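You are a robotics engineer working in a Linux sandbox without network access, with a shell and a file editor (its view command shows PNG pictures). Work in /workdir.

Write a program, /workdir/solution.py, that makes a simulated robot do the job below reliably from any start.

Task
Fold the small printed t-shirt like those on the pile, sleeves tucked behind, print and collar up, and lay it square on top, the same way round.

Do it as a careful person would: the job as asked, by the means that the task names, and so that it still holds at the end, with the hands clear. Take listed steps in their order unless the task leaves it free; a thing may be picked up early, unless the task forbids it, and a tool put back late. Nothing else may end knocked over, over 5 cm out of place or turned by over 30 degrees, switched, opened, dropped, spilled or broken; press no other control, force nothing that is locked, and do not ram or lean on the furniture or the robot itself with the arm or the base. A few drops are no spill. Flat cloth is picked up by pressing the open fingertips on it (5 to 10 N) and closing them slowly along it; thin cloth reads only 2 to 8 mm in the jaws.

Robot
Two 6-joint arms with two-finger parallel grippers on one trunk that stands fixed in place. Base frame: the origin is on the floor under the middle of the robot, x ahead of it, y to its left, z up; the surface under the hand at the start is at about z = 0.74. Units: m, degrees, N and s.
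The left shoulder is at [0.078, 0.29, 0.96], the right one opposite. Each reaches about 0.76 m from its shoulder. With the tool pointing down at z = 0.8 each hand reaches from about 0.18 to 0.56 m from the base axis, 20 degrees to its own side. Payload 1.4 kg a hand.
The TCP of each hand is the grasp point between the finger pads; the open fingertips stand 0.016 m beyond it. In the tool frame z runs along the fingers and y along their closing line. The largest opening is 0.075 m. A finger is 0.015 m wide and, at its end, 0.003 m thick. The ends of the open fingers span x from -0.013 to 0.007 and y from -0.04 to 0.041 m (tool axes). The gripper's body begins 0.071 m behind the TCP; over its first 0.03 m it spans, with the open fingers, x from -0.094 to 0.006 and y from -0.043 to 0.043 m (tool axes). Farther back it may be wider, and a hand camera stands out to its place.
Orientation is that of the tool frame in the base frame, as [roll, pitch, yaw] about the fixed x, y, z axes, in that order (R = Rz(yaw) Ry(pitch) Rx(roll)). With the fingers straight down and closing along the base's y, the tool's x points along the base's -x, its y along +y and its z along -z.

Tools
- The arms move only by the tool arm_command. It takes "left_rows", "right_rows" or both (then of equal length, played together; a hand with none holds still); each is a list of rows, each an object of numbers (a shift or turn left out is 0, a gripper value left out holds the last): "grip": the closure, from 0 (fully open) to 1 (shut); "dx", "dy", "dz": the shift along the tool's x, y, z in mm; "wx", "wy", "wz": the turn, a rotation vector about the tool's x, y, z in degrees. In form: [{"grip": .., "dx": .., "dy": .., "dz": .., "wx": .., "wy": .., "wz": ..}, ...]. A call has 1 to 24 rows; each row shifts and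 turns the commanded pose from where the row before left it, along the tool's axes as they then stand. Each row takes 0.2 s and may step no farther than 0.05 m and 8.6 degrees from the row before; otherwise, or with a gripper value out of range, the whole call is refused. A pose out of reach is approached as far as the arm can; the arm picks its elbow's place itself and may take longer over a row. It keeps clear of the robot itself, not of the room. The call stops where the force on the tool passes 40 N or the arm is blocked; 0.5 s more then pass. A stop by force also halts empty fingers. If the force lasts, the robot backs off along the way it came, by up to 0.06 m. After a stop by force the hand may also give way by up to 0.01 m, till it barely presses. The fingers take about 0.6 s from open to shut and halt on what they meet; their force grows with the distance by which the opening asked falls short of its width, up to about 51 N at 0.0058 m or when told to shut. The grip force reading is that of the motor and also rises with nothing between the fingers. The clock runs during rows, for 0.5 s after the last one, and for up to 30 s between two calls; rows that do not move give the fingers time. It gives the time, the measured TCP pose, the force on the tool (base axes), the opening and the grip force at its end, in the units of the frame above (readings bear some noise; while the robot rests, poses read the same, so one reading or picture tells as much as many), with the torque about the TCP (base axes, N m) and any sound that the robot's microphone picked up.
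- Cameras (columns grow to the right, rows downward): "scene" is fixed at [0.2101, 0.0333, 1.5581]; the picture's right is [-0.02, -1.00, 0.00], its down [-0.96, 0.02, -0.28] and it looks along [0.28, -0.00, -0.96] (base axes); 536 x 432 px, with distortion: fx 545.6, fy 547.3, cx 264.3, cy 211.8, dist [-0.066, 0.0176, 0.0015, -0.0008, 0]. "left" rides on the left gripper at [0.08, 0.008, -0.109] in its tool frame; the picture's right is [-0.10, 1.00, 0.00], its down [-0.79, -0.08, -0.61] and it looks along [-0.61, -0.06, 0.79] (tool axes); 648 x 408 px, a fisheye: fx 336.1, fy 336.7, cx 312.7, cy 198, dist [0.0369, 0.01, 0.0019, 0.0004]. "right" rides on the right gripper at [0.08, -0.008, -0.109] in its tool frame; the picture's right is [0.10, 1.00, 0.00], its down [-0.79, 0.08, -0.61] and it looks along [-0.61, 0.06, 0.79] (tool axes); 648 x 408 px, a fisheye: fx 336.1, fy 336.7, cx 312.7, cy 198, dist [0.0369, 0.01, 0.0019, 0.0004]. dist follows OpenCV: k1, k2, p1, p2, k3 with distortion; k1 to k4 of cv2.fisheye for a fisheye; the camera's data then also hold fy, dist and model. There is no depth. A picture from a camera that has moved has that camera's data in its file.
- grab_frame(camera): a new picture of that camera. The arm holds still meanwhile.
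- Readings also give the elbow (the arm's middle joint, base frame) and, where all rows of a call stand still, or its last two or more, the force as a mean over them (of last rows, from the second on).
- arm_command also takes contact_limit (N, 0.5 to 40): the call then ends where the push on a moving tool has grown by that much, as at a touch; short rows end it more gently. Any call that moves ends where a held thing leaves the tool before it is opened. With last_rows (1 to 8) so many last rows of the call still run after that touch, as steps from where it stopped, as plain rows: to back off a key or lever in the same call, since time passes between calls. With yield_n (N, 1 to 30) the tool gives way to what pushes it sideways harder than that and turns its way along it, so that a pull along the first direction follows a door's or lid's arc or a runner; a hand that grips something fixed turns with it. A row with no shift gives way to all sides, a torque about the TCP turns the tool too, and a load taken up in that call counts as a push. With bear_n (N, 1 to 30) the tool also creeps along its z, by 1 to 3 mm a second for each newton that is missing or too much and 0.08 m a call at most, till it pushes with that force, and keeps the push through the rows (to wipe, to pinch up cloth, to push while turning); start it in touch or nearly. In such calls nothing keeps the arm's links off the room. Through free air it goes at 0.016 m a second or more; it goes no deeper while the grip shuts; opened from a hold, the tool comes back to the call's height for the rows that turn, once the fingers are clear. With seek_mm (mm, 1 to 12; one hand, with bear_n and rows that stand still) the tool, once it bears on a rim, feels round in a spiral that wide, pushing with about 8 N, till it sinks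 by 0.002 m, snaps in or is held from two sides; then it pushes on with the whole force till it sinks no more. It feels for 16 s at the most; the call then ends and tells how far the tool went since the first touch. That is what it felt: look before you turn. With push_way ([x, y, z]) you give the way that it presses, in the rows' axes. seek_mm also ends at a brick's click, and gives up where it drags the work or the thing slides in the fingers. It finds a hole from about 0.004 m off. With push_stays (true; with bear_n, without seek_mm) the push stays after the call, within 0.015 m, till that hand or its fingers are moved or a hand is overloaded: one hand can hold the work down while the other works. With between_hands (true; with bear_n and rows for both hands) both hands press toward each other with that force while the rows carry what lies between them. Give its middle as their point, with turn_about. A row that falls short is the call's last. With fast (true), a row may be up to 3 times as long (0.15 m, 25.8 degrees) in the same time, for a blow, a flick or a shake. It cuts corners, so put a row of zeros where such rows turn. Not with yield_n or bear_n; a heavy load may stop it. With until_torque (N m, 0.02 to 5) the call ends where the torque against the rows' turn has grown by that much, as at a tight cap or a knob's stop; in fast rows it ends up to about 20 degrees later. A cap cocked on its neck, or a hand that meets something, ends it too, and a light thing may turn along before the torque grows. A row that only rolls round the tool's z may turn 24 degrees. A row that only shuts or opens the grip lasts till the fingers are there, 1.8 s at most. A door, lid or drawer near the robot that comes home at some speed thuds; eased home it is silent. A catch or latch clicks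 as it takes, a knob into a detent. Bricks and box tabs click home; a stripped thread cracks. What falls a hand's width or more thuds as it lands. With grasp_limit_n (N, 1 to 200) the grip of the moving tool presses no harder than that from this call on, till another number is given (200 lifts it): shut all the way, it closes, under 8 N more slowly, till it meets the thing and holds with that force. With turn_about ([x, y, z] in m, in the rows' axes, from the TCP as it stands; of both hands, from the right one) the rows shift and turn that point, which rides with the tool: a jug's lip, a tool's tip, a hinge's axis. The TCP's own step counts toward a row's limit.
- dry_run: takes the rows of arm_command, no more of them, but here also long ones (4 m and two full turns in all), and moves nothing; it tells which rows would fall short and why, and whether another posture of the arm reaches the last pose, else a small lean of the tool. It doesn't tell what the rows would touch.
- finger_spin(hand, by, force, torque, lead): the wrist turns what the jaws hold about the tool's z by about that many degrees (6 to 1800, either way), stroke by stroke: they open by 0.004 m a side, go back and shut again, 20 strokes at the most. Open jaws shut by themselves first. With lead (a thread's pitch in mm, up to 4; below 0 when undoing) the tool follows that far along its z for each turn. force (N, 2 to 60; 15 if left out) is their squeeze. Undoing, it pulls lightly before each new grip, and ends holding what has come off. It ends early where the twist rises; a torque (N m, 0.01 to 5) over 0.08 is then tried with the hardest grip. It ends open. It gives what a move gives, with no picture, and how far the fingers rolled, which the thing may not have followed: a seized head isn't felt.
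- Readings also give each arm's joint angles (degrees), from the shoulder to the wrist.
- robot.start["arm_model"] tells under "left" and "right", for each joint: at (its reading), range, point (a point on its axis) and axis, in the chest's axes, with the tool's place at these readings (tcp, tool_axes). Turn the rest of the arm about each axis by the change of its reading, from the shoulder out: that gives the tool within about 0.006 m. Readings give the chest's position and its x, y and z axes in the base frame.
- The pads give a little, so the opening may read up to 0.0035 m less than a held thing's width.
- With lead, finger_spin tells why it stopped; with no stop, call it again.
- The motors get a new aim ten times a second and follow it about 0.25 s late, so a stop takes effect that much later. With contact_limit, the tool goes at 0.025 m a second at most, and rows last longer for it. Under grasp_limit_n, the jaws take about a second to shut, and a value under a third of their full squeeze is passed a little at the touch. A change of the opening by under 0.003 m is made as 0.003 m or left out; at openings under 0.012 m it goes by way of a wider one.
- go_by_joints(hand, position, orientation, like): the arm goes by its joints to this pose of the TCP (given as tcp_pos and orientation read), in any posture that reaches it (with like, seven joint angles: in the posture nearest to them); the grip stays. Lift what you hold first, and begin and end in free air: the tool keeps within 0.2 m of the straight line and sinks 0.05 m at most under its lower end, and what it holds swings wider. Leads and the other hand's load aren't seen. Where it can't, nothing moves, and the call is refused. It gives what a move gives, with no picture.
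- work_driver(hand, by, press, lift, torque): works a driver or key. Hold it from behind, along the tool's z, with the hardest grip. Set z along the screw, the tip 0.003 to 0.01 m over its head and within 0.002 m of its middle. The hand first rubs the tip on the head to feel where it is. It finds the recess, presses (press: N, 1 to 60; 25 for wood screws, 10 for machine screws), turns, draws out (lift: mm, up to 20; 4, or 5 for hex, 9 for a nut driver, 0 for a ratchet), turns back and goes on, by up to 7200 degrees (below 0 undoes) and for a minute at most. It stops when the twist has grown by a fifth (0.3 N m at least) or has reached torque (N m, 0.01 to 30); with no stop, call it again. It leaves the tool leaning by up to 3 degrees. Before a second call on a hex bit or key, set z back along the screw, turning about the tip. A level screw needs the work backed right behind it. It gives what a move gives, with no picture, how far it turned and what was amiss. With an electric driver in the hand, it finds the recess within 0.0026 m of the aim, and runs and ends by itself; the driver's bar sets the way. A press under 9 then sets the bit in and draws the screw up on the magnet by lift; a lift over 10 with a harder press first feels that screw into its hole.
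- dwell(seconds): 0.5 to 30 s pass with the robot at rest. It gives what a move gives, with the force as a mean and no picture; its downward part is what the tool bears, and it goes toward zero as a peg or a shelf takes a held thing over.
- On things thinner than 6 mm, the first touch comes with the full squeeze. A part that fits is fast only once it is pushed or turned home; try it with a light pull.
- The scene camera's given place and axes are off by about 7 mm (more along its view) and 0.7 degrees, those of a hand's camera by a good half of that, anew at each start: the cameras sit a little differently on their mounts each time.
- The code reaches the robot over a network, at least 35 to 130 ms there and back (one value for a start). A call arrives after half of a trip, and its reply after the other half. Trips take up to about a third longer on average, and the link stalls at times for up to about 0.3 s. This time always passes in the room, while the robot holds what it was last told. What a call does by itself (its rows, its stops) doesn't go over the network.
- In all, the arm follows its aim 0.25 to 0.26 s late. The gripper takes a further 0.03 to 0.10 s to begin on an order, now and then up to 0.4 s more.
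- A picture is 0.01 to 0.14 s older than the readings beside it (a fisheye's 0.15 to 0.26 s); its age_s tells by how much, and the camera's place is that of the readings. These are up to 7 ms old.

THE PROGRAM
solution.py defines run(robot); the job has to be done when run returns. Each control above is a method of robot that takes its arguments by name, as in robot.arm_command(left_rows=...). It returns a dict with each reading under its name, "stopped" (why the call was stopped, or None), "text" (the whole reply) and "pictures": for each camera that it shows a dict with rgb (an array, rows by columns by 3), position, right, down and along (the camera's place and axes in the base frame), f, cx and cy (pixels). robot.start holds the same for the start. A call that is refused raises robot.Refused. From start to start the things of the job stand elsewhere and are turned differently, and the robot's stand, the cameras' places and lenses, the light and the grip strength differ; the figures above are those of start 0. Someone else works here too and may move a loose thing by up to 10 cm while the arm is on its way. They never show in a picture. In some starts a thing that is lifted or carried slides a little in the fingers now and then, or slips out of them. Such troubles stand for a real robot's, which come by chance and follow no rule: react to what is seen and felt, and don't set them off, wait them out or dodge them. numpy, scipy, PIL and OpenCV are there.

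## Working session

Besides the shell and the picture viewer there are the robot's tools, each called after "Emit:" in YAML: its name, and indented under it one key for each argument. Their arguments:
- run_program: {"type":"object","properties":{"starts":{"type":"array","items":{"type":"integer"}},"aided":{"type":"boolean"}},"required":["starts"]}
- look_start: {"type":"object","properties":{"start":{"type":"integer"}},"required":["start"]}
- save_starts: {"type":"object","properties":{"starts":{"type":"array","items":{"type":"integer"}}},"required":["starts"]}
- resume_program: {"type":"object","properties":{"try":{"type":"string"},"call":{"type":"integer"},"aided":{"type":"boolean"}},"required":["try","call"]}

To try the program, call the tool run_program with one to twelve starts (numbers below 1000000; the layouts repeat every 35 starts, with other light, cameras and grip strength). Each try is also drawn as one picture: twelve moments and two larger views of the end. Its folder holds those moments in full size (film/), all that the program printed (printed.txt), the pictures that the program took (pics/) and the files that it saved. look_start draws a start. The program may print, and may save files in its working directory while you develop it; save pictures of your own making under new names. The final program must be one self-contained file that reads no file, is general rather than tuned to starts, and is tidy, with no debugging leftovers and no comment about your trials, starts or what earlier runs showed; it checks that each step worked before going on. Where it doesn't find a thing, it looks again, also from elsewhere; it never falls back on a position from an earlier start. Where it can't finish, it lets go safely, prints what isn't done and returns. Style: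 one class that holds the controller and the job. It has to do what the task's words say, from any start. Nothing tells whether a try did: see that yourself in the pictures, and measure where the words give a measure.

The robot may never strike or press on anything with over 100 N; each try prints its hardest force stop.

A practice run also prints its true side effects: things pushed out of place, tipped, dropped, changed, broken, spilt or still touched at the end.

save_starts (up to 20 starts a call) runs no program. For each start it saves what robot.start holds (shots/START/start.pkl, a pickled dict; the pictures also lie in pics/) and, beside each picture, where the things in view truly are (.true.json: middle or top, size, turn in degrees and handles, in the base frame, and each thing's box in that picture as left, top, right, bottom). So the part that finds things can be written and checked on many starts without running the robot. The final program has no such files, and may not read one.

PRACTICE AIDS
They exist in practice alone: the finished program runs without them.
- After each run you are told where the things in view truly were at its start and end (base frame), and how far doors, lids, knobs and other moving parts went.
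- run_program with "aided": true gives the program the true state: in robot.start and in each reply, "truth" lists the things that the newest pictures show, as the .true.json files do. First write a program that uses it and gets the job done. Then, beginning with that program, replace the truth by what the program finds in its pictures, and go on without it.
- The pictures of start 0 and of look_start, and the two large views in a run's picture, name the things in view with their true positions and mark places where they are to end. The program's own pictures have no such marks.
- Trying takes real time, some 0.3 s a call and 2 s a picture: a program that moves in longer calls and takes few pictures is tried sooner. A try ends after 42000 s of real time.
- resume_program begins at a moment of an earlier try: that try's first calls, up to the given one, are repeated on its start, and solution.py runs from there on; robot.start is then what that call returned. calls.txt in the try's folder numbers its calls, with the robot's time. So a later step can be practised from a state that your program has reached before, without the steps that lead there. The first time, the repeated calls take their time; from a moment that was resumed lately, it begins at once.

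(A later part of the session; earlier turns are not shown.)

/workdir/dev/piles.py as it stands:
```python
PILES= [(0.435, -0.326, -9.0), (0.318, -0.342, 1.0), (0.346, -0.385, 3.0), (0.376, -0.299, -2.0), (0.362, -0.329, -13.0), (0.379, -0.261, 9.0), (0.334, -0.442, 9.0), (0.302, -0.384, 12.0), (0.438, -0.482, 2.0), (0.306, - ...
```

```bash
cd /workdir && cat src/c_eyes.py
```

```text
    # ---- The cameras ----

    def look(self, camera):
        picture = dict(self.robot.grab_frame(camera=camera)['pictures'][camera], name=camera)
        picture.update({key: np.array(picture[key], float) for key in ('position', 'right', 'down', 'along')})
        picture['smooth'] = cv2.GaussianBlur(picture['rgb'].astype('f4'), (0, 0), 0.9)
        if camera in SIDE:
            picture.update(joints=self.joints(camera), play=PLAY * self.slack[camera])
        return picture

    def look_at(self, hand, target, yaw, tilt, distance):
        """A picture of the target from that hand, as near this yaw and tilt as it gets, with its camera so far off."""
        axes, back = tool(yaw, tilt), distance * SIGHT + LENS - TIP
        for _ in range(4):
            axes = spin(0.5 * self.forced_turn(hand, target - axes @ back, axes)) @ axes
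        pose = {hand: (target - axes @ back, axes), 'opening': OPEN}
        self.move(pose, dict(pose, rows=2))
        return self.look(hand)

    def corrected(self, picture, errors=None):
        """The picture with its camera's place and axes put right by the estimated errors."""
        errors = self.errors if errors is None else errors
        if picture['name'] in SIDE:
            hand, mount = picture['name'], errors[ERRORS[picture['name']]][9:]
            read_tip, read_axes, _ = self.chain(hand, picture['joints'])
            tip, axes, _ = self.true_chain(hand, picture['joints'] - picture['play'] + errors[JITTER], errors)
            position = tip + axes @ (read_axes.T @ (picture['position'] - read_tip) + mount[:3])
            turn = axes @ spin(mount[3:]) @ read_axes.T
        else:
            position, turn = picture['position'] + errors[SCENE][:3], spin(errors[SCENE][3:])
        return dict(picture, position=position, **{axis: turn @ picture[axis] for axis in ('right', 'down', 'along')})

    def expect(self, frame, height, spread):
        """Makes a new thing the one that is looked at, with the spread of its x, y, heading and height."""
        self.errors[THING] = np.r_[frame, height]
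        self.doubt[THING], self.doubt[:, THING] = 0, 0
        self.doubt[THING, THING] = np.diag(spread) ** 2

    def align(self, picture, half, thick=False):
        """Refines the thing's frame and the errors by its outline in the picture; tells whether that fitted.

        Of a thick thing only the edges count whose sides face away from the camera.
        """
        def laid(errors):
            frame, height = errors[THING][:3], errors[THING][3]
            return np.c_[place(frame, *outline.T), np.full(len(outline), height)]

        def offsets(errors):
            return ((project(self.corrected(picture, errors), laid(errors)) * across).sum(1) - edges)[found]

        outline, normals = edge_points(half)
        doubt = self.doubt.copy()
        doubt[JITTER], doubt[:, JITTER] = 0, 0
        doubt[JITTER, JITTER] = np.eye(6) * np.radians(0.25) ** 2
        prior, before = np.linalg.inv(doubt), self.errors.copy()
        before[JITTER] = 0
        errors = before.copy()
        own = np.r_[THING, JITTER, ERRORS[picture['name']]] if picture['name'] in SIDE else np.r_[THING, SCENE]
        for reach in (45, 35, 25, 15, 8, 5, 4):
            view, points = self.corrected(picture, errors), laid(errors)
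            outward = np.c_[place(np.r_[0, 0, errors[THING][2]], *normals.T), np.zeros(len(points))]
            found, across, edges = find_edges(view, points, outward, reach)
            shown = np.isfinite(sample(view, project(view, points)[None])[0, :, 0])
            if thick:
                shown &= ((points - view['position']) * outward).sum(1) > 0.05
            found &= shown
            if found.sum() < 20:
                return False
            scale, slopes = max(0.8, reach / 6), np.zeros((found.sum(), len(errors)))
            misses = offsets(errors)
            for k in own:
                slopes[:, k] = (offsets(errors + 1e-5 * np.eye(len(errors))[k]) - misses) / 1e-5
            for _ in range(3):
                weights = 1 / (1 + (misses / scale) ** 2) / (3 * scale) ** 2
                information = prior + slopes.T @ (slopes * weights[:, None])
                errors -= np.linalg.solve(information, slopes.T @ (weights * misses) + prior @ (errors - before))
                misses = offsets(errors)
        if (np.abs(misses) < 2).sum() < 0.6 * shown.sum():
            return False
        errors[JITTER] = 0
        self.errors, self.doubt = errors, np.linalg.inv(information)
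        return True

    def flat_fit(self, picture):
        """How well the flat shirt's outline fits round one of the picture's prints, and in which frame."""
        outline, normals = edge_points(FLAT_HALF)
        view, best = self.corrected(picture), (0.0, None)
        for mark, level in find_prints(top_view(view, TABLE)):
            for turn in range(-30, 31, 2):
                frame = shifted(mark + [0, 0, turn], -PRINT_U)
                rims = np.array([place(frame, *(outline + out * normals).T) for out in (-0.018, 0.018)])
                light = sample(view, project(view, np.dstack([rims, np.full(rims.shape[:2], TABLE)]))).max(-1)
                score = np.mean((light[0] < 1.5 * level) & (light[1] > 1.5 * level))
                best = max(best, (score, frame), key=lambda pair: pair[0])
        return best

    def even_view(self, picture, height, point):
        """The picture as seen from above, with the table round that point brought to an even grey."""
        view = top_view(self.corrected(picture), height)
        around = view[(np.linalg.norm(GRID - point, axis=-1) < 0.3) & np.isfinite(view[..., 0])]
        return view * GREY / np.percentile(around, 85, axis=0) if len(around) else view

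    def cloth_near(self, frame):
        """The points (x, y) that the shirt covers which lies about in this frame, and how far up (u) it shows.

        What the scene camera doesn't show of its lower half, a hand looks at.
        """
        u, v = np.moveaxis(local(frame, GRID), -1, 0)
        core = (np.abs(u - 0.2) < 0.2) & (np.abs(v) < 0.1)
        allowed = (GRID[..., 0] > TABLE_EDGE) & (beyond_edges(self.pile, GRID) > 0.015)
        view = self.even_view(self.look('scene'), TABLE + 0.006, place(frame, 0.22))
        view[self.blind] = np.nan
        rim = np.searchsorted(GRID[:, 0, 0], TABLE_EDGE + 0.02)
        for _ in range(5):
            cloth = dark_cloth(view, core, allowed)
            # What is dark along the table's edge is cloth only where it goes on over the table.
            cloth[:rim] &= cloth[rim]
            hidden = ndimage.binary_dilation(cloth, iterations=2) & np.isnan(view[..., 0]) & allowed
            missing = GRID[hidden & (u < 0.23) if cloth.any() else core]
            if len(missing) < 20:
                return GRID[cloth], u[hidden & (u > 0.23) & (np.abs(v) < 0.11)].min(initial=NECK_U)
            target = missing[np.linalg.norm(missing - missing[-1], axis=1) < 0.2].mean(0)
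            hand = hand_for(target)
            bearing = heading_of(target - self.arms[hand]['points'][0, :2])
            picture = self.look_at(hand, np.r_[target + 0.05 * way(bearing), TABLE], bearing, 0, 0.34)
            view = filled(view, self.even_view(picture, TABLE + 0.006, place(frame, 0.22)))
            self.move(self.aside(hand))
        raise Trouble("the shirt doesn't show where it was laid")

    def along_edges(self, frame, middle):
        """The shirt's frame by its hem and the line that `middle` makes of its right and left edges (v).

        Also gives its points (x, y) and its widths.
        """
        points, length = self.cloth_near(frame)
        for _ in range(2):
            u, v = local(frame, points).T
            columns = [u[np.abs(v - across) < 0.005] for across in np.arange(-0.05, 0.051, 0.01)]
            hem = np.median([column.min() for column in columns if len(column)] or [u.min()])
            stations = np.arange(hem + 0.05, min(length - 0.01, hem + 0.39), 0.02)
            rows = [v[np.abs(u - station) < 0.01] for station in stations]
            if len(rows) < 4 or not all(map(len, rows)):
                raise Trouble('the shirt is bunched up')
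            slope, offset = np.polyfit(stations - hem, [middle(row.min(), row.max()) for row in rows], 1)
            frame, length = shifted(frame, hem, offset, heading_of([1, slope])), length - hem
        return frame, points, np.array([np.ptp(row) for row in rows])
```

```bash
cd /workdir && cat src/d_job.py src/z_run.py
```

```text
    # ---- Finding things ----

    def aside(self, *hands):
        """The point of a path at which these hands, or both, are open and out of the scene camera's view."""
        poses = {hand: ([0.3, 0.42 * SIDE[hand], 1.0], tool(10 * SIDE[hand])) for hand in hands or SIDE}
        return dict(poses, opening=OPEN)

    def survey(self):
        """Pictures of the table, first from above and then from the hands at one place after another."""
        yield self.look('scene')
        for hand in ('right', 'left'):
            for x, y in ((0.38, 0.38), (0.46, 0.25), (0.4, 0.53), (0.46, 0.05)):
                yield self.look_at(hand, np.array([x, y * SIDE[hand], TABLE]), 30 * SIDE[hand], -5, 0.37)
            self.move(self.aside(hand))

    def find_shirt(self):
        """The frame of the flat shirt."""
        for picture in self.survey():
            score, frame = self.flat_fit(picture)
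            if score > 0.6:
                self.expect(frame, TABLE, [0.03, 0.03, 5, 0.001])
                if self.align(picture, FLAT_HALF):
                    if picture['name'] in SIDE:
                        self.move(self.aside())
                    return self.errors[THING][:3].copy()
        raise Trouble('no flat shirt was found')

    def calibrate(self, shirt):
        """Measures the errors of arms and cameras against the flat shirt's outline. Gives its frame anew."""
        for hand, side in SIDE.items():
            fitted = 0
            for u, v, yaw, tilt, distance in ((0.2, 0.04, -20, -10, 0.36), (0.3, 0, 30, 22, 0.34),
                                              (0.36, 0, -10, 32, 0.34), (0.2, 0.02, -55, 8, 0.32),
                                              (0.25, -0.04, -90, 30, 0.33), (0.2, 0.08, -95, -15, 0.34),
                                              (0.12, 0.08, -30, -22, 0.3)):
                target = np.r_[place(shirt, u, v * side), TABLE]
                fitted += self.align(self.look_at(hand, target, yaw * side, tilt, distance), FLAT_HALF)
            self.move(self.aside(hand))
            if fitted < 3:
                raise Trouble(f"the {hand} hand's camera doesn't make out the shirt")
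        return self.errors[THING][:3].copy()

    def find_blind_cells(self, shirt):
        """Notes what is dark in the scene camera's view besides the flat shirt, so that it isn't taken for cloth."""
        light = self.even_view(self.look('scene'), TABLE + 0.006, place(shirt, 0.22)).max(-1)
        corners = (place(shirt, *whole(FLAT_HALF).T) - GRID[0, 0]) / CELL
        flat = cv2.fillPoly(np.zeros(light.shape, 'u1'), [np.int32(corners[:, ::-1].round())], 1)
        bare = ~ndimage.binary_dilation(flat, iterations=5) & (GRID[..., 0] > TABLE_EDGE + 0.013)
        self.blind = ndimage.binary_dilation(bare & (light < GREY / 2), iterations=2)

    def views_of(self, pile, top):
        """Pictures from over the pile, by the hand on its side."""
        hand = hand_for(pile)
        for yaw, v in ((70, 0.01), (20, 0), (-60, -0.01)):
            yield self.look_at(hand, np.r_[place(pile, 0, v * SIDE[hand]), top], yaw * SIDE[hand], -20, 0.28)
        self.move(self.aside())

    def measure_pile(self, pile, top):
        """Measures the frame and height of the pile's top shirt, which is about there. Tells whether it showed."""
        fitted = 0
        for picture in self.views_of(pile, top):
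            found = nearest_print(top_view(self.corrected(picture), top), pile)
            if found and not fitted:
                self.expect(found[0], top - FOLDED_THICKNESS / 2, [0.02, 0.02, 10, 0.015])
            if found or fitted:
                fitted += self.align(picture, FOLDED_HALF, thick=True)
        if fitted:
            self.pile, self.top = self.errors[THING][:3].copy(), self.errors[THING][3] + FOLDED_THICKNESS / 2
        return fitted > 0

    def find_pile(self, shirt):
        """Measures the pile where it last was, or else looks for a print other than that of the shirt."""
        if self.pile is not None and self.measure_pile(self.pile, self.top):
            return
        top = TABLE + 3 * FOLDED_THICKNESS
        for picture in self.survey():
            for mark, _ in find_prints(top_view(self.corrected(picture), top)):
                apart = np.linalg.norm(mark[:2] - place(shirt, PRINT_U)) > 0.15
                if apart and self.measure_pile(np.r_[mark[:2], 0], top):
                    return
        raise Trouble('no pile was found')

    def fold_line(self, side, u):
        """The v at which that side is folded under, so far up the shirt."""
        return side * (FOLD_LINES[0 if side * self.pile[1] > 0 else 1] - TAPER * (u - CHEST_U))

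    def find_tucked(self, shirt, side):
        """The frame of the shirt that is tucked under on that side, by that fold and the hem's other corner."""
        line = self.fold_line(side, PRINT_U) - 0.002 * side
        shirt, points, widths = self.along_edges(shirt, lambda right, left: (left if side > 0 else right) - line)
        if abs(np.median(widths[:8]) - HALF_WIDTH - abs(line)) > 0.05:
            raise Trouble("the shirt's first side isn't tucked under")
        outward = local(shirt, points) @ [-1, -side]
        corner = points[outward > outward.max() - 0.006].mean(0) + place(np.r_[0, 0, shirt[2]], -0.002, -0.002 * side)
        heading = heading_of(place(shirt, PRINT_U) - corner) - side * heading_of([PRINT_U, HALF_WIDTH])
        if abs(heading - shirt[2]) > 12:
            raise Trouble("the shirt's open side doesn't lie flat")
        return shifted(np.r_[place(shirt, PRINT_U), heading], -PRINT_U)

    def find_strip(self, shirt):
        """The frame of the strip that the shirt is with both sides tucked under."""
        shirt, _, widths = self.along_edges(shirt, lambda right, left: (right + left) / 2)
        if abs(np.median(widths) - sum(FOLD_LINES)) > 0.045:
            raise Trouble("the shirt's second side isn't tucked under")
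        return shirt

    def look_at_top(self):
        """The frame of the print on top of the pile, and the points (x, y) of the cloth round it."""
        height = self.top + FOLDED_THICKNESS
        views = [self.even_view(picture, height, self.pile[:2]) for picture in self.views_of(self.pile, height)]
        found = nearest_print(functools.reduce(filled, views), self.pile)
        if not found:
            raise Trouble('no print shows on top of the pile')
        core = beyond_edges(self.pile, GRID) < -0.01
        return found[0], GRID[dark_cloth(np.fmax.reduce(views), core, GRID[..., 0] > TABLE_EDGE + 0.04)]

    # ---- Handling cloth ----

    def reaching(self, hand, point, heading):
        """Tool axes for pressing on that point with the jaws across the heading, tilted as far as the reach needs."""
        tilt = np.interp(self.distance(hand, point), [0.44, 0.57, 0.65], [0, 30, 40])
        bearing = heading_of(point - self.arms[hand]['points'][0, :2])
        leeway = max(0, tilt - 20)
        return tool(heading + np.clip(bearing - heading, -leeway, leeway), tilt)

    def above(self, spots, height, **more):
        """The point of a path that is so high over these spots {hand: (place on the table, tool axes)}."""
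        return dict({hand: (np.r_[point, TABLE + height], axes) for hand, (point, axes) in spots.items()}, **more)

    def raised(self, height, **more):
        return dict({hand: (tip + height * UP, axes) for hand, (tip, axes) in self.goal.items()}, **more)

    def press_on(self, spots, opening, force):
        """Sets the open fingertips down on these spots."""
        self.move(self.above(spots, 0.06, opening=opening), self.above(spots, 0.02, step=0.02))
        with contextlib.suppress(Blocked):
            self.move(self.above(spots, 0, step=0.01))
        # The soft joints press by how far the command lies beyond the touch, which may have come early.
        for press in (force, 0.7 * force):
            touch = {hand: (np.r_[point, max(TABLE, self.true_chain(hand, self.joints(hand))[0][2] - 0.002)], axes)
                     for hand, (point, axes) in spots.items()}
            with contextlib.suppress(Blocked):
                return self.move(dict(touch, press=press, rows=2))
        raise Trouble("the fingertips don't get down on the cloth")

    def holds(self, hand):
        return 0.001 < self.reading[hand + '_opening'] < 0.015

    def pinch(self, spots):
        """Pinches up the cloth on these spots, trying again where the jaws stay empty."""
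        self.spots.update(spots)
        for force in (7, 9, 10):
            self.press_on(spots, 0.048, force)
            self.set_jaws(spots, 0, grasp_limit_n=45)
            spots = {hand: spot for hand, spot in spots.items() if not self.holds(hand)}
            if not spots:
                return
            self.set_jaws(spots, 0.02)
        raise Trouble('the jaws found no cloth')

    def carry(self, *path):
        self.move(*path)
        if not all(map(self.holds, SIDE)):
            raise Trouble('the cloth slipped from the jaws')

    def release(self):
        self.spots = {}
        self.set_jaws(SIDE, 0.022)
        self.move(self.raised(0.08), self.aside())

    def put_back(self):
        """Lays what the hands still hold down where they pinched it, and clears them."""
        if self.spots:
            height = max(self.goal[hand][0][2] for hand in self.spots) - TABLE
            with contextlib.suppress(Trouble):
                self.move(self.above(self.spots, height, step=0.03), self.above(self.spots, 0.02, step=0.02))
        for _ in range(2):
            with contextlib.suppress(Trouble):
                return self.release()

    def pull_closer(self, shirt, by):
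        """Slides the flat shirt by its hem toward the robot."""
        def spots(u, v):
            return {hand: (place(shirt, u, v * side), tool(shirt[2], -15)) for hand, side in SIDE.items()}

        end = spots(0.03 - by, 0.1)
        self.move(self.above(spots(0.03, 0.12), 0.14))
        self.press_on(spots(0.03, 0.1), OPEN, 4)
        self.move(self.above(end, 0, press=4, step=0.01), self.above(end, 0, rows=2))
        self.move(self.raised(0.1, step=0.03), self.aside())

    def tuck(self, shirt, end, side, lift, beyond):
        """Lifts the shirt by that side's fold line and lays it in the end frame with the side underneath.

        The far hand takes the shoulder, the other one the hem.
        """
        def on_line(frame, u, out=0.0):
            return place(frame, u, self.fold_line(side, u) + side * out)

        def hanging(frame, out, height, roll, step):
            point = {'step': step}
            for hand, u in along.items():
                tip = on_line(frame, u + (0.004 if hand == far else -0.004), out)
                lean = -side * inward * roll
                if hand == near:
                    crowding = inward * (tip[1] - 0.003 * frame[2])
                    lean = max(lean, np.interp(crowding, [-0.14, -0.04, 0.07], [-35, 0, 38]))
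                turned = spin(UP * np.radians(frame[2] - shirt[2])) @ spots[hand][1]
                point[hand] = (np.r_[tip, TABLE + height], leaned(turned, frame[2] + 90 * inward, lean))
            return point

        far, near, inward = self.far, OTHER[self.far], SIDE[self.far]
        along = {near: max(HEM_U, HEM_X - 0.015 - on_line(shirt, 0)[0]), far: SHOULDER_U}
        while self.distance(far, on_line(shirt, along[far])) > PINCH_REACH + 0.01:
            along[far] -= 0.005
            if along[far] < PRINT_U:
                raise Trouble("the shirt's shoulder is out of reach")
        hem, shoulder = (on_line(shirt, u) for u in along.values())
        spots = {near: (hem, tool(shirt[2], np.interp(hem[0], [0.22, 0.29], [-22, 0]))),
                 far: (shoulder, self.reaching(far, shoulder, shirt[2]))}
        over = {hand: (np.r_[point + 0.07 * SIDE[hand] * way(shirt[2] + 90), 0.88], axes)
                for hand, (point, axes) in spots.items()}
        lean = np.interp(hem[1] * inward, [-0.05, 0.08], [0, 38])
        if lean > 8:
            # The near hand pinches first and leans out of the other arm's way.
            self.move({near: over[near]})
            self.pinch({near: spots[near]})
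            self.move({near: (np.r_[hem, TABLE + 0.01], leaned(spots[near][1], shirt[2] + 90 * inward, lean)),
                       far: over[far]})
            self.pinch({far: spots[far]})
        else:
            self.move(over)
            self.pinch(spots)
        back = lift - 0.03
        high = hanging(end, -back, lift, 20, 0.035)
        self.carry(hanging(shirt, -0.025, 0.06, 6, 0.03),
                   hanging((shirt + end) / 2, -0.6 * back, 0.9 * lift, 14, 0.035), high, high)
        self.carry(hanging(end, 0.01 - back, lift - 0.025, 20, 0.02), hanging(end, -0.045, 0.075, 20, 0.022),
                   hanging(end, beyond - 0.012, 0.03, 20, 0.02), hanging(end, beyond, 0.018, 20, 0.02))
        self.release()

    def pinch_fold(self, strip):
        """Pinches all layers of the strip at both ends of its last fold. Gives how far from the middle."""
        spread, thin = dict.fromkeys(SIDE, FOLD_PINCH), list(SIDE)
        self.move(self.above({hand: self.fold_spot(hand, strip, FOLD_U, FOLD_PINCH + 0.04) for hand in SIDE}, 0.15))
        for out in (0, 0.012, -0.008, 0.02):
            if out:
                self.set_jaws(thin, 0.022)
            spread.update(dict.fromkeys(thin, FOLD_PINCH + out))
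            self.pinch({hand: self.fold_spot(hand, strip, FOLD_U, spread[hand]) for hand in thin})
            thin = [hand for hand in thin if self.reading[hand + '_opening'] < ALL_LAYERS]
            if not thin:
                break
        return spread

    def fold_spot(self, hand, frame, u, out, roll=0.0):
        """The place so far out on that hand's side of the frame, and tool axes that point inward and close along u."""
        tilt = FOLD_TILTS[hand != hand_for(self.pile)] + roll
        return place(frame, u, out * SIDE[hand]), tool(frame[2] - 90 * SIDE[hand], tilt)

    def lay_on(self, strip):
        """Lifts the strip by its middle, so that it hangs in two halves, and lays it on the pile."""
        def held(frame, u, height, step, rolls, **more):
            spots = {hand: self.fold_spot(hand, frame, u + lead[hand], spread[hand] + 0.003, rolls[hand])
                     for hand in SIDE}
            return self.above(spots, height, step=step, **more)

        spread, lead = self.pinch_fold(strip), dict.fromkeys(SIDE, 0.0)
        near, level, edge = hand_for(self.pile), self.top - TABLE, FOLDED_LENGTH / 2
        rolls, hanging = {hand: FOLD_ROLLS[hand != near] for hand in SIDE}, level + UPPER_LENGTH
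        # Too much roll buckles the collar: what the long reach adds to it, the hand next to the pile takes off.
        landing = held(self.pile, edge + 0.01, hanging, 0, rolls)
        added = sum(-SIDE[hand] * self.forced_turn(hand, *landing[hand])[:2] for hand in SIDE) @ way(self.pile[2])
        eased = dict(rolls, **{near: rolls[near] - EASING * max(0, np.degrees(added) - SPARE_ROLL)})
        lift = (held(strip, FOLD_U + 0.01, 0.12, 0.03, dict.fromkeys(SIDE, 0)),
                held(strip, FOLD_U + 0.02, hanging + 0.04, 0.04, eased))
        # A wrist that can't turn all the way with the shirt draws its corner back, and so is led ahead.
        laid = held(self.pile, -edge, level + 0.025, 0, rolls)
        lead = {hand: 0.016 * side * self.forced_turn(hand, *laid[hand])[2] for hand, side in SIDE.items()}
        self.carry(*lift, held(self.pile, edge + 0.01, hanging + 0.04, 0.035, eased),
                   held(self.pile, edge + 0.01, hanging + 0.035, 0.035, eased, rows=2))
        self.carry(held(self.pile, edge + 0.01, hanging, 0.02, eased),
                   held(self.pile, 0.04 - edge, level + 0.035, 0.025, rolls),
                   held(self.pile, 0.02 - edge, level + 0.025, 0.02, rolls))
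        self.release()

    def press_top(self, spots, opening, force, stroke=(0, 0)):
        """Presses the open fingertips on the shirt at each spot (u, v) of the pile, and draws them along the stroke."""
        def at(spot, height, **more):
            tip = np.r_[place(self.pile, *spot), self.top + TOP_LEVEL + height]
            return dict({hand_for(self.pile): (tip, tool(self.pile[2]))}, **more)

        self.move(at((0, 0), 0.1, opening=opening))
        for spot in spots:
            end = np.add(spot, stroke)
            try:
                self.move(at(spot, 0.05), at(spot, 0.006, step=0.025), at(spot, 0, press=force, rows=2),
                          at(end, 0, press=force, step=0.006, rows=0), at(end, 0.006, rows=2),
                          at(end, 0.055, step=0.03))
            except Blocked:
                self.move(self.raised(0.055, step=0.03))
        self.move(at((0, 0), 0.1))

    def slide_pile(self, forward, by):
        """Pushes the pile from its side, by so much toward its left and, as far as friction allows, forward."""
        def at(v, z, **more):
            u = slant * (v - toward * FOLDED_WIDTH / 3) - 0.015
            return dict({hand: (np.r_[place(self.pile, u, v - toward * FOLDED_WIDTH / 2), z], axes)}, **more)

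        hand, toward, slant = hand_for(self.pile), np.sign(by), np.clip(forward / by, -SLANT, SLANT)
        tilt, gap = (-12, 0.04) if toward == SIDE[hand] else (0, 0.02)
        axes, low, high = tool(self.pile[2] - 90 * toward, tilt), TABLE + 0.009, self.top + 0.13
        self.move(at(-toward * gap, high, opening=OPEN), at(-toward * gap, self.top + 0.04, step=0.03),
                  at(-toward * gap, low, step=0.015))
        self.move(at(by, low, step=0.008), at(by, low), at(by - toward * 0.012, low, step=0.01),
                  at(by - toward * 0.02, high, step=0.03))
        self.pile = shifted(self.pile, slant * by, by)

    def slide_needed(self):
        """The shift (u, v) that brings the pile's far edge within reach of both hands."""
        hand = OTHER[hand_for(self.pile)]
        forward = PILE_X - self.pile[0] if self.pile[0] > PILE_X + 0.02 else 0.0
        for by in np.arange(-forward / SLANT, 0.25, 0.005):
            farthest = place(self.pile, forward + FOLDED_LENGTH / 2 + 0.01, (FOLD_PINCH + by) * SIDE[hand])
            if self.distance(hand, farthest) < CARRY_REACH:
                return (forward, by * SIDE[hand]) if by > 0.012 else (0.0, 0.0)
        raise Trouble('the pile is out of reach')

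    # ---- The job ----

    def find_things(self):
        self.move(self.aside())
        shirt = self.calibrate(self.find_shirt())
        self.find_blind_cells(shirt)
        self.find_pile(shirt)

    def tuck_first_side(self):
        shirt = self.find_shirt()
        self.far = 'right' if place(shirt, 0.05)[1] > -0.012 else 'left'
        side = SIDE[self.far]
        line = self.fold_line(side, SHOULDER_U)
        for _ in range(3):
            excess = self.distance(self.far, place(shirt, SHOULDER_U, line)) - PINCH_REACH
            room = shirt[0] - HEM_X + 0.01
            if excess < 0.005 or room < 0.02:
                break
            self.pull_closer(shirt, min(1.15 * excess + 0.01, room))
            shirt = self.find_shirt()
        # The shirt is laid down turned toward the far hand's arm, which can then reach its other shoulder.
        end = np.array([HEM_X, side * max(-0.035, side * shirt[1] + 0.02), 20 * side])
        if side * self.pile[1] > 0:
            for pile, room in ((self.pile, 0.06), (shifted(self.pile, *self.slide_needed()), 0.04)):
                gap = (side * local(end, place(pile, *whole(FOLDED_HALF).T))[:, 1]).min() - abs(line)
                end[1] -= side * max(0, room - gap)
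        self.tuck(shirt, end, side, LIFTS[0], 0.0)
        self.shirt = self.find_tucked(end, side)

    def tuck_second_side(self):
        shirt = self.find_tucked(self.shirt, SIDE[self.far])
        self.tuck(shirt, shirt, -SIDE[self.far], LIFTS[1], 0.008)
        self.shirt = self.find_strip(shirt)

    def fold_onto_pile(self):
        """Folds the strip onto the pile, which is first brought within reach if need be."""
        self.find_pile(self.shirt)
        for _ in range(2):
            if any(self.slide_needed()):
                self.home = self.pile if self.home is None else self.home
                self.slide_pile(*self.slide_needed())
                self.find_pile(self.shirt)
        self.lay_on(self.find_strip(self.shirt))

    def straighten(self):
        """Strokes the shoulders outward in turn, till the collar is taut and in the middle.

        The first strokes go too far on purpose, so as to draw out what slack there is.
        """
        for beyond in OVERSHOOTS:
            off = local(self.pile, place(self.look_at_top()[0], *COLLAR))[1]
            if not beyond and abs(off) < COLLAR_LEEWAY:
                return
            side, by = -np.copysign(1, off), min(1.1 * abs(off) + beyond, 0.05)
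            self.press_top([(SHOULDER[0], off + side * SHOULDER[1])], 0.02, STROKE_FORCE, (0.005, side * by))

    def pat_flat(self):
        self.press_top(itertools.product((-0.08, -0.037, 0.006, 0.05), (-0.045, 0.045)), 0.045, PAT_FORCE)

    def check_shirt(self):
        mark, points = self.look_at_top()
        if np.abs(local(self.pile, mark)).max() > 0.03 or abs(local(self.pile, place(mark, *COLLAR))[1]) > 0.035:
            raise Trouble("the shirt doesn't lie square on the pile")
        if (beyond_edges(self.pile, points) > 0.025).sum() > 20:
            raise Trouble("the shirt reaches out over the pile's edge")

    def slide_pile_home(self):
        """Slides the pile back to where it stood, and follows it by the print on its top."""
        if self.home is None:
            return
        offset = self.look_at_top()[0][:2] - self.pile[:2]
        for _ in range(3):
            forward, by = local(self.pile, self.home)
            self.slide_pile(forward, by + np.copysign(0.006, by))
            self.pile[:2] = self.look_at_top()[0][:2] - offset
            if (np.abs(local(self.pile, self.home)) < [0.04, 0.025]).all():
                return
        raise Trouble("the pile doesn't slide back")

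    def attempt(self, step):
        """Does a step; where that goes wrong, lets go and does it once more. Tells whether it worked."""
        for _ in range(2):
            try:
                step()
                return True
            except Trouble as trouble:
                print(f"Trouble in '{title(step)}': {trouble}")
                self.put_back()
                # The hands take the second look at the table's near edge.
                self.blind |= GRID[..., 0] < HEM_X + 0.03
        return False

    def run(self):
        steps = [self.find_things, self.tuck_first_side, self.tuck_second_side, self.fold_onto_pile, self.straighten,
                 self.pat_flat, self.check_shirt]
        undone = list(itertools.dropwhile(self.attempt, steps))
        if not self.attempt(self.slide_pile_home):
            undone.append(self.slide_pile_home)
        print('Not done: ' + ', '.join(map(title, undone)) if undone else 'The shirt lies folded on the pile.')


def run(robot):
    ShirtFolder(robot).run()
```

```bash
cd /workdir && cat dev/devsub.py; cat dev/v8.py; cat dev/edg.py; ls dev; ls runs | tail -40
```

```text
import os,sys,time,json,traceback
NO=int(os.getcwd().split('start')[-1].split('_')[0])
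def note(*a):
    with open('log.txt','a') as f: print(*[np.round(x,4).tolist() if isinstance(x,(np.ndarray,float)) else x for x in a],file=f)
def caller():
    f=sys._getframe(2); o=[]
    while f and f.f_code.co_name!='run':
        if f.f_code.co_name not in('move','set_jaws','send','look','wrapped','carry'): o.append(f.f_code.co_name)
        f=f.f_back
    return o[0] if o else 'run'
class Dev(ShirtFolder):
    t0=time.time()
    def send(s,rows,**k):
        try: super().send(rows,**k)
        finally: s.record(rows,k,caller())
    def record(s,rows,k,tag):
        R=s.reading
        if 'grasp_limit_n' in k: tag='close'
        o=f"{tag:10s} t={R['time']} r={time.time()-s.t0:.0f} n{len(rows)}"
        for h in SIDE:
            p=s.true_chain(h,s.joints(h))[0]
            o+=" | %.3f %.3f %.3f e(%d %d %d) Fz%.0f o%.1f"%(*p,*np.round((p-s.goal[h][0])*1000),R[h+'_force'][2],1000*R[h+'_opening'])
        extra=[l for l in R['text'].split('\n') if l and not l.startswith(('left_','right_','time','chest','left joints','right joints','stops so'))]
        if extra: o+='\n      ! '+' | '.join(extra).replace('out of reach, approached as far as the arm can','OOR')[:260]
        note(o)
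        with open('rec.jsonl','a') as f: print(json.dumps(dict(tag=tag,t=R['time'],**{h:dict(q=R[h+'_joint angles'],F=R[h+'_force'],g=s.goal[h][0].tolist()) for h in SIDE})),file=f)
    widths=np.zeros(1)
    def along_edges(s,*a):
        r=super().along_edges(*a); s.widths=r[2]; return r
    def look_at_top(s):
        m,p=super().look_at_top(); note('>> inspect',np.r_[local(s.pile,m),m[2]-s.pile[2],beyond_edges(s.pile,p).max(initial=0),local(s.pile,place(m,*COLLAR))[1]]); return m,p
    def topz(s,tag):
        T=[t for t in s.robot.grab_frame(camera='right').get('truth',[]) if t['name'].startswith('small')]
        with open('views.jsonl','a') as f: print(json.dumps(dict(tag='topz',name='right',truth=T)),file=f)
        if T: note('TOP',tag,round(1000*(T[0]['top_z']-0.802)),round(1000*(T[0]['centre'][2]-0.802)))
    def put_back(s):
        note('SAY put_back',traceback.format_exc()[-200:].replace('\n',' ')); super().put_back()
    npic=0
    def look(s,camera):
        g=s.robot.grab_frame; out={}
        class Tap:
            def grab_frame(_,camera): out.update(g(camera=camera)); return out
        rob,s.robot=s.robot,Tap()
        try: p=super().look(camera)
        finally: s.robot=rob
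        c=s.corrected(p); s.npic+=1; tag=caller()
        if tag=='look_at': tag=sys._getframe(2).f_code.co_name
        with open('views.jsonl','a') as f: print(json.dumps(dict(tag=tag,name=camera,sum=int(p['rgb'].sum()),raw={k:np.asarray(v).tolist() for k,v in p.items() if k not in('rgb','smooth')},errors=s.errors.tolist(),truth=[t for t in out.get('truth',[]) if t['name'].startswith(('small','folded'))],**{k:np.asarray(c[k]).tolist() for k in('position','right','down','along','f','fy','cx','cy','dist','model')})),file=f)
        return p
    def align(s,*a,**k):
        r=super().align(*a,**k); note('   align',r,s.errors[THING]); return r
def logged(name):
    f=getattr(Dev,name)
    def wrapped(s,*a,**k):
        r=f(s,*a,**k); note(">>",name,*(r if isinstance(r,tuple) else [s.pile,s.top] if 'pile' in name else [r,np.round(s.widths[::3]*1000)] if 'strip' in name else [r])); return r
    setattr(Dev,name,wrapped)
for n in [n for n in vars(ShirtFolder) if n.startswith(('find_','calibrate','measure_')) and n!='find_things']: logged(n)
def run(robot):
    globals().update(VARS.get(NO,{})); note(VARS.get(NO,{}))
    try: globals().get('JOB',Dev.run)(Dev(robot))
    except Exception: note(traceback.format_exc()); print(traceback.format_exc()[-300:])
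VARS={}
Dev.droop=0.0
_above,_carry,_lay=Dev.above,Dev.carry,Dev.lay_on
def above(s,spots,height,**more):
    p=_above(s,spots,height,**more)
    for h in spots: p[h]=(p[h][0]-s.droop/2*SIDE[h]*UP,p[h][1])
    return p
def hang(s,tag,F):
    s.look('scene'); T=json.loads(open('views.jsonl').readlines()[-1])['truth']; T=[t for t in T if t['name'].startswith('small')]
    tips={h:s.true_chain(h,s.joints(h))[0] for h in SIDE}; mid=(tips['left']+tips['right'])/2
    L=lambda p:'(%d %d %d)'%(*1000*(local(F,np.array(p))-local(F,mid)),1000*(p[2]-mid[2]))
    if T: t=T[0]; note('HANG',tag,'dz %d'%(1000*(tips['left']-tips['right'])[2]),'mid',L(t['centre']),'neck',L(t['neck']),'own',*map(L,t['own_corners']),'top %d'%(1000*(t['top_z']-mid[2])),'wide %d %d'%tuple(1000*f(local(F,np.array(t['corners']))[:,1]-local(F,mid)[1]) for f in(max,min)))
def carry(s,*path):
    if sys._getframe(1).f_code.co_name!='lay_on': return _carry(s,*path)
    if len(path)==4:
        _carry(s,*path); hang(s,'a',s.pile)
        for k in 'bc': s.robot.dwell(seconds=0.5); hang(s,k,s.pile)
        s.droop=0.012
        p={h:(path[-1][h][0]-s.droop/2*SIDE[h]*UP,path[-1][h][1]) for h in SIDE}
        s.move(p,dict(p,rows=3)); hang(s,'droop',s.pile)
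        if s.far!='left': s.droop=0.002
    else:
        _carry(s,*path); s.droop=0.0
Dev.above,Dev.carry=above,carry
VARS={n:{'FOLD_LINES':(0.083,0.074)} for n in range(1000)}
exec(open('/workdir/dev/vw.py').read())
ims=[]
for run in sys.argv[1].split(','):
  for n,d in tries(run,sys.argv[2]):
    V=views(d); k0=max(i for i,v in enumerate(V) if v['tag']=='cloth_near'); V=[v for v in V[k0+1:] if v['tag']=='views_of']; L=open(d+'/log.txt').read()
    l=re.findall(r'>> find_pile (\[.*?\]) ([\d.]+)',L[:L.index('lay_on')])[-1]; s=ShirtFolder(Stub(n)); s.pile,s.top=np.array(eval(l[0])),float(l[1]); s.corrected=lambda p:p
    for k in map(int,sys.argv[3].split(',')):
        G=V[3*k:3*k+3]; s.views_of=lambda *a:[pix(v) for v in G]; mark,pts=s.look_at_top(); u,v=1000*local(s.pile,pts).T
        t=[x for g in G for x in g['truth'] if x['name'].startswith('small')][-1]; C=1000*local(s.pile,np.array(t['corners'])); C=C[C[:,0]>0]
        band=(u>40)&(u<85); print(run,n,k,'edges %d %d'%(v[band].max(),v[band].min()),'true',C[np.argsort(-C[:,1])].round().tolist(),'collar',(1000*local(s.pile,place(mark,*COLLAR))).round(),'neck',(1000*local(s.pile,np.array(t['neck']))).round())
        W=[tv(pix(g),s.pile,0.823,np.arange(0.15,-0.14,-0.001),np.arange(0.13,-0.13,-0.001)) for g in G]; m=W[2]
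        for o in W[1],W[0]: m=np.where(np.isnan(m),o,m)
        o=show(m,f'{run} {n} {k}'); M=np.zeros(o.shape[:2],'u1'); M[np.clip(150-u,0,289).astype(int),np.clip(130-v,0,259).astype(int)]=1; M=ndimage.binary_closing(M,np.ones((4,4))); o[M&~ndimage.binary_erosion(M)]=(255,120,0); ims.append(o)
grid(ims,6)
base.py
build.sh
cal0.py
cal1.py
cal2.py
cal3.py
cal4.py
cal5.py
cal6.py
coll.pkl
coll.py
coll2.py
devsub.py
ed.py
edg.py
ends.txt
ev.py
ev2.py
evo.py
fake.py
fake_more.py
fin.py
fin2.py
fric.py
geo.py
kin.py
lay.py
m_a.png
m_b.png
m_c.png
mkres.py
mont.py
mont2.py
multi.py
novars.py
off.py
p1.py
p10.py
p2.py
p3.py
p4.py
p5.py
p6.py
p7.py
p8.py
p9.py
piles.py
pin.py
r1.py
r2.py
r3.py
r3a.py
raw.py
raw_sheet.png
rb.sh
reg.npy
replay.py
res_head.py
s1.png
s2.png
sheet.png
sheet.py
shots.py
skew.py
states.py
steps.py
stiff.py
summ.py
t1.py
t10.py
t11.py
t12.py
t13.py
t14.py
t15.py
t16.py
t17.py
t18.py
t19.py
t2.py
t20.py
t21.py
t22.py
t23.py
t24.py
t25.py
t26.py
t27.py
t3.py
t4.py
t5.py
t6.py
t7.py
t8.py
t9.py
t_right_a.png
t_right_b.png
t_right_c.png
t_scene_a.png
t_scene_b.png
t_scene_c.png
tops.py
tr.py
tr2.py
v1.py
v2.py
v3.py
v4.py
v5.py
v6.py
v7.py
v8.py
vw.py
033_start533
033_start534
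033_start547
034_start570
034_start571
034_start574
034_start576
034_start577
034_start579
034_start580
034_start583
034_start585
034_start590
034_start592
034_start593
036_start580
037_start531
037_start534
037_start570
037_start571
037_start574
037_start576
037_start579
037_start580
037_start583
037_start585
037_start590
037_start592
038_start531
038_start568
038_start570
038_start571
038_start574
038_start579
038_start580
038_start583
038_start585
038_start590
038_start592
038_start593
```

```bash
cd /workdir && cat dev/vw.py; cat dev/ev2.py; python3 dev/edg.py 037 all 0
```

```text
# recorded views of a try, with the program's classes
import sys,glob,json,pickle,numpy as np,cv2,re,os
sys.path.insert(0,'/workdir/dev')
exec(''.join(open(f).read() for f in sorted(glob.glob('/workdir/src/[a-y]*.py'))))
exec(open('/workdir/dev/piles.py').read())
def tv(picture,frame,height,us,vs):
    flat=place(frame,*np.meshgrid(us,vs,indexing='ij')); return sample(picture,project(picture,np.dstack([flat,np.full(flat.shape[:2],height)])))
np.set_printoptions(precision=3,suppress=True,linewidth=220)
LUT=(255*(np.arange(256)/255)**0.5).astype('u1')
def tries(run,st='all'):
    for d in sorted(glob.glob(f'/workdir/runs/{int(run):03d}_*'),key=lambda d:int(d.split('start')[1].split('_')[0])):
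        n=int(d.split('start')[1].split('_')[0])
        if st=='all' or str(n) in st.split(','): yield n,d
def views(d):
    V=[json.loads(l) for l in open(d+'/views.jsonl')]; fs=sorted(glob.glob(d+'/pics/*.png')); fs=[f for f in fs if not os.path.basename(f).startswith('000')]
    for v,f in zip(V,fs): assert f.endswith(v['name']+'.png'),(f,v['name']); v['file']=f
    return V[:len(fs)]
def pix(v,raw=False):
    p={k:(np.array(x) if isinstance(x,list) and k not in('truth',) else x) for k,x in (v['raw'] if raw else v).items()}
    p['rgb']=cv2.imread(v['file'])[...,::-1].copy(); p['smooth']=cv2.GaussianBlur(p['rgb'].astype('f4'),(0,0),0.9); return p
def show(t,text=''):
    o=np.ascontiguousarray(LUT[np.nan_to_num(t).clip(0,255).astype('u1')][...,::-1]); cv2.putText(o,text,(4,14),0,.45,(0,140,0),1); return o
def grid(ims,cols,f='/workdir/dev/sheet.png'):
    h=max(i.shape[0] for i in ims); w=max(i.shape[1] for i in ims); ims=[np.pad(i,((0,h-i.shape[0]),(0,w-i.shape[1]),(0,0))) for i in ims]
    while len(ims)%cols: ims.append(ims[0]*0)
    cv2.imwrite(f,np.vstack([np.hstack(ims[i:i+cols]) for i in range(0,len(ims),cols)]))
class Stub:
    def __init__(s,n): s.start=pickle.load(open(f'/workdir/shots/{n%35}/start.pkl','rb'))
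# ev2.py run [starts]: each look at the top with its truth; mosaics of first, all strokes and last
exec(open('/workdir/dev/vw.py').read())
ims=[]; MODE=sys.argv[3] if len(sys.argv)>3 else 'ends'
for n,d in tries(*sys.argv[1:3]):
    V=[v for v in views(d)]; k0=max(i for i,v in enumerate(V) if v['tag']=='cloth_near'); V=[v for v in V[k0+1:] if v['tag']=='views_of']
    ins=[eval(x) for x in re.findall(r'>> inspect (\[.*?\])',open(d+'/log.txt').read())]; row=[]
    for k in range(0,len(V),3):
        G=V[k:k+3]; T=[t for v in G for t in v['truth']]; t=[x for x in T if x['name'].startswith('small')][-1]; P=[x for x in T if x['name'].startswith('folded') and x['centre'][2]>0.785][-1]
        F=np.r_[P['centre'][:2],P['yaw']+90]; L=lambda p:np.round(1000*local(F,np.array(p))).astype(int).tolist()
        print(n,k//3,'off %4d'%(1000*ins[k//3][4]),'top',round(1000*(t['top_z']-0.802)),'mid',L(t['centre']),'neck',L(t['neck']),round(1000*(t['neck'][2]-0.802)),'corners',sorted(L(t['corners'])),'hem',L(t['own_corners'][:2]),[round(1000*(c[2]-0.802)) for c in t['own_corners'][:2]])
        W=[tv(pix(v),F,0.815,np.arange(0.15,-0.14,-0.001),np.arange(0.13,-0.13,-0.001)) for v in G]; m=W[2]
        for o in W[1],W[0]: m=np.where(np.isnan(m),o,m)
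        o=show(m,f'{n} {k//3}'); cv2.rectangle(o,(130-94,150-114),(130+94,150+114),(0,200,0),1); row.append(o)
    ims+=[row[0],row[-1]] if MODE=='ends' else (row+[row[0]*0]*7)[:7]
grid(ims,6 if MODE=='ends' else 7)
037 531 0 edges 85 -100 true [[100.0, 86.0], [74.0, -104.0]] collar [58. -4.] neck [ 99. -10.]
037 534 0 edges 93 -81 true [[98.0, 98.0], [89.0, -88.0]] collar [64.  1.] neck [94. -7.]
037 570 0 edges 98 -92 true [[84.0, 92.0], [81.0, -109.0]] collar [60.  6.] neck [98. -2.]
037 571 0 edges 111 -84 true [[61.0, 127.0], [93.0, -78.0]] collar [54. 32.] neck [92. 35.]
037 574 0 edges 95 -84 true [[89.0, 97.0], [102.0, -95.0]] collar [70. -0.] neck [105.   2.]
037 576 0 edges 94 -90 true [[105.0, 94.0], [95.0, -87.0]] collar [69.  7.] neck [107.  -1.]
037 579 0 edges 96 -79 true [[107.0, 97.0], [91.0, -86.0]] collar [70.  5.] neck [106.  -0.]
037 580 0 edges 97 -78 true [[93.0, 81.0], [106.0, -85.0]] collar [72. 28.] neck [95. 27.]
037 583 0 edges 97 -70 true [[87.0, 106.0], [111.0, -61.0]] collar [68. 13.] neck [103.  24.]
037 585 0 edges 92 -75 true [[49.0, 107.0], [100.0, -79.0]] collar [49. 30.] neck [83. 16.]
037 590 0 edges 86 -90 true [[107.0, 89.0], [91.0, -94.0]] collar [ 67. -15.] neck [105. -14.]
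037 592 0 edges 94 -93 true [[101.0, 98.0], [96.0, -98.0]] collar [70.  1.] neck [111.  -1.]
```

View /workdir/dev/sheet.png

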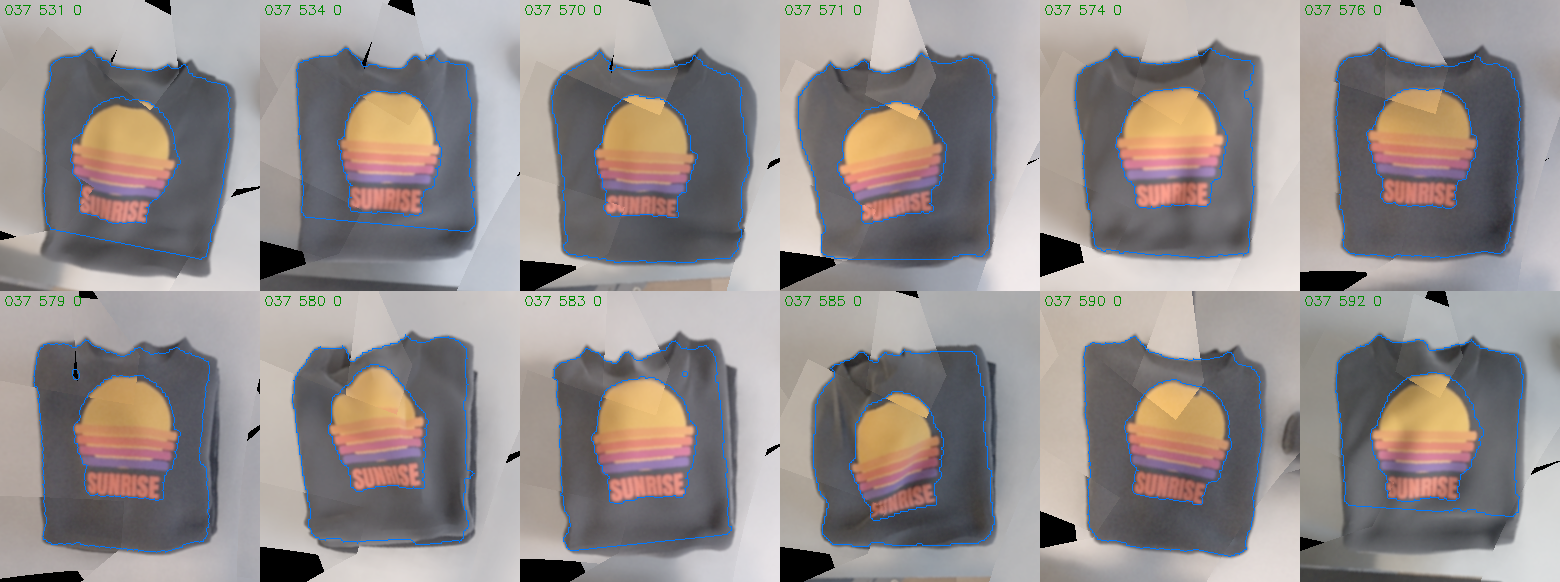

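```bash
cd /workdir && cat dev/pin.py; python3 dev/pin.py 030,031,032,033,034,037,038 2>&1 | tail -80; cat dev/skew.py
```

```text
exec(open('/workdir/dev/vw.py').read())
R=[]
for run in sys.argv[1:]:
  for n,d in tries(run):
    if not os.path.exists(d+'/log.txt'): continue
    L=open(d+'/log.txt').read(); ins=re.findall(r'>> inspect (\[.*?\])',L); m=re.findall(r'>> find_strip (\[.*?\])(.*)',L)
    if not ins or not m or 'lay_on' not in L: continue
    strip=eval(m[-1][0]); K=L[L.rindex('>> find_strip'):]; ops=[re.findall(r' o([\d.]+)',l) for l in K.split('\n') if l.startswith('close')]
    V=views(d); k0=max(i for i,v in enumerate(V) if v['tag']=='cloth_near'); T=[t for v in V[k0+1:k0+4] for t in v.get('truth',[])]
    t=[x for x in T if x['name'].startswith('small')]; P=[x for x in T if x['name'].startswith('folded') and x['centre'][2]>0.785]; o=''
    if t and P:
        t=t[-1]; F=np.r_[P[-1]['centre'][:2],P[-1]['yaw']+90]; l=lambda p:'(%d %d %d)'%(*1000*local(F,np.array(p)),1000*(p[2]-0.802))
        o='top %d neck %s hem %s %s'%(1000*(t['top_z']-0.802),l(t['neck']),*map(l,t['own_corners'][:2]))
    R.append((strip[2]>0,float(ops[0][0]),f"{run} {n:3d} L{n%35:2d} {'FL' if strip[2]>0 else 'fr'} {' '.join('/'.join(x) for x in ops):26s} {m[-1][1].strip():48s} {o}"))
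for r in sorted(R): print(r[2].replace('.0,',',').replace('.0]',']'))
Traceback (most recent call last):
  File "/workdir/dev/pin.py", line 4, in <module>
    for n,d in tries(run):
               ~~~~~^^^^^
  File "<string>", line 11, in tries
ValueError: invalid literal for int() with base 10: '030,031,032,033,034,037,038'
exec(open('/workdir/dev/vw.py').read())
R=[]
for run in sys.argv[1:]:
  for n,d in tries(run):
    L=open(d+'/log.txt').read(); ins=re.findall(r'>> inspect (\[.*?\])',L)
    if not ins: continue
    off=1000*eval(ins[0])[4]; rec=[json.loads(l) for l in open(d+'/rec.jsonl')]; V=views(d)
    k=[i for i,r in enumerate(rec) if r['tag']=='lay_on']
    s=ShirtFolder(Stub(n)); s.errors=np.array([v for v in V if v['tag']=='cloth_near'][-1]['errors'])
    pile=np.array(eval(re.findall(r'>> find_pile (\[.*?\])',L[:L.index('lay_on')])[-1])); strip=np.array(eval(re.findall(r'>> find_strip (\[.*?\])',L)[-1]))
    def pose(r,h): return s.true_chain(h,np.radians(np.array(r[h]['q'])[JOINTS]))[:2]
    hi=max([i for i in k if rec[i]['left']['g'][2]>1.0],key=lambda i:i); c=k[0]-1
    P={h:pose(rec[hi],h) for h in SIDE}; Q={h:pose(rec[c],h) for h in SIDE}
    T=spin(UP*np.radians(pile[2]-strip[2])); rot={h:np.degrees(unspin(P[h][1]@(T@Q[h][1]).T)) for h in SIDE}
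    roll={h:-SIDE[h]*rot[h][:2]@way(pile[2]) for h in SIDE}; pitch={h:rot[h][:2]@way(pile[2]+90) for h in SIDE}
    lines=L[L.rindex('>> find_strip'):].split('\n'); ops=[[float(x) for x in re.findall(r' o([\d.]+)',l)] for l in lines if l.startswith('close')]
    pv=[1000*local(strip,Q[h][0])[1] for h in SIDE]; lv=[1000*local(pile,P[h][0])[1] for h in SIDE]
    dz=1000*(P['left'][0][2]-P['right'][0][2]); dz0=1000*(Q['left'][0][2]-Q['right'][0][2])
    R.append([off,n%35,dz,dz0,roll['left'],roll['right'],pitch['left'],pitch['right'],rot['left'][2],rot['right'][2],*pv,*lv,len(ops),*ops[-1],1000*s.distance('left',P['left'][0]),pile[2],strip[2],1000*pile[0],int(run),n])
R=np.array(sorted(R)); np.save('/tmp/skew.npy',R)
names='off lay dz dz0 rollL rollR pitL pitR yawL yawR pvL pvR lvL lvR np oL oR dist pileh striph px run n'.split()
print(' '.join('%5s'%x for x in names))
for r in R: print(' '.join('%5.1f'%x if nm in('oL','oR') else '%5.0f'%x for x,nm in zip(r,names)))
print(' '.join('%5.2f'%np.corrcoef(R[:,0],R[:,j])[0,1] for j in range(R.shape[1])))
```

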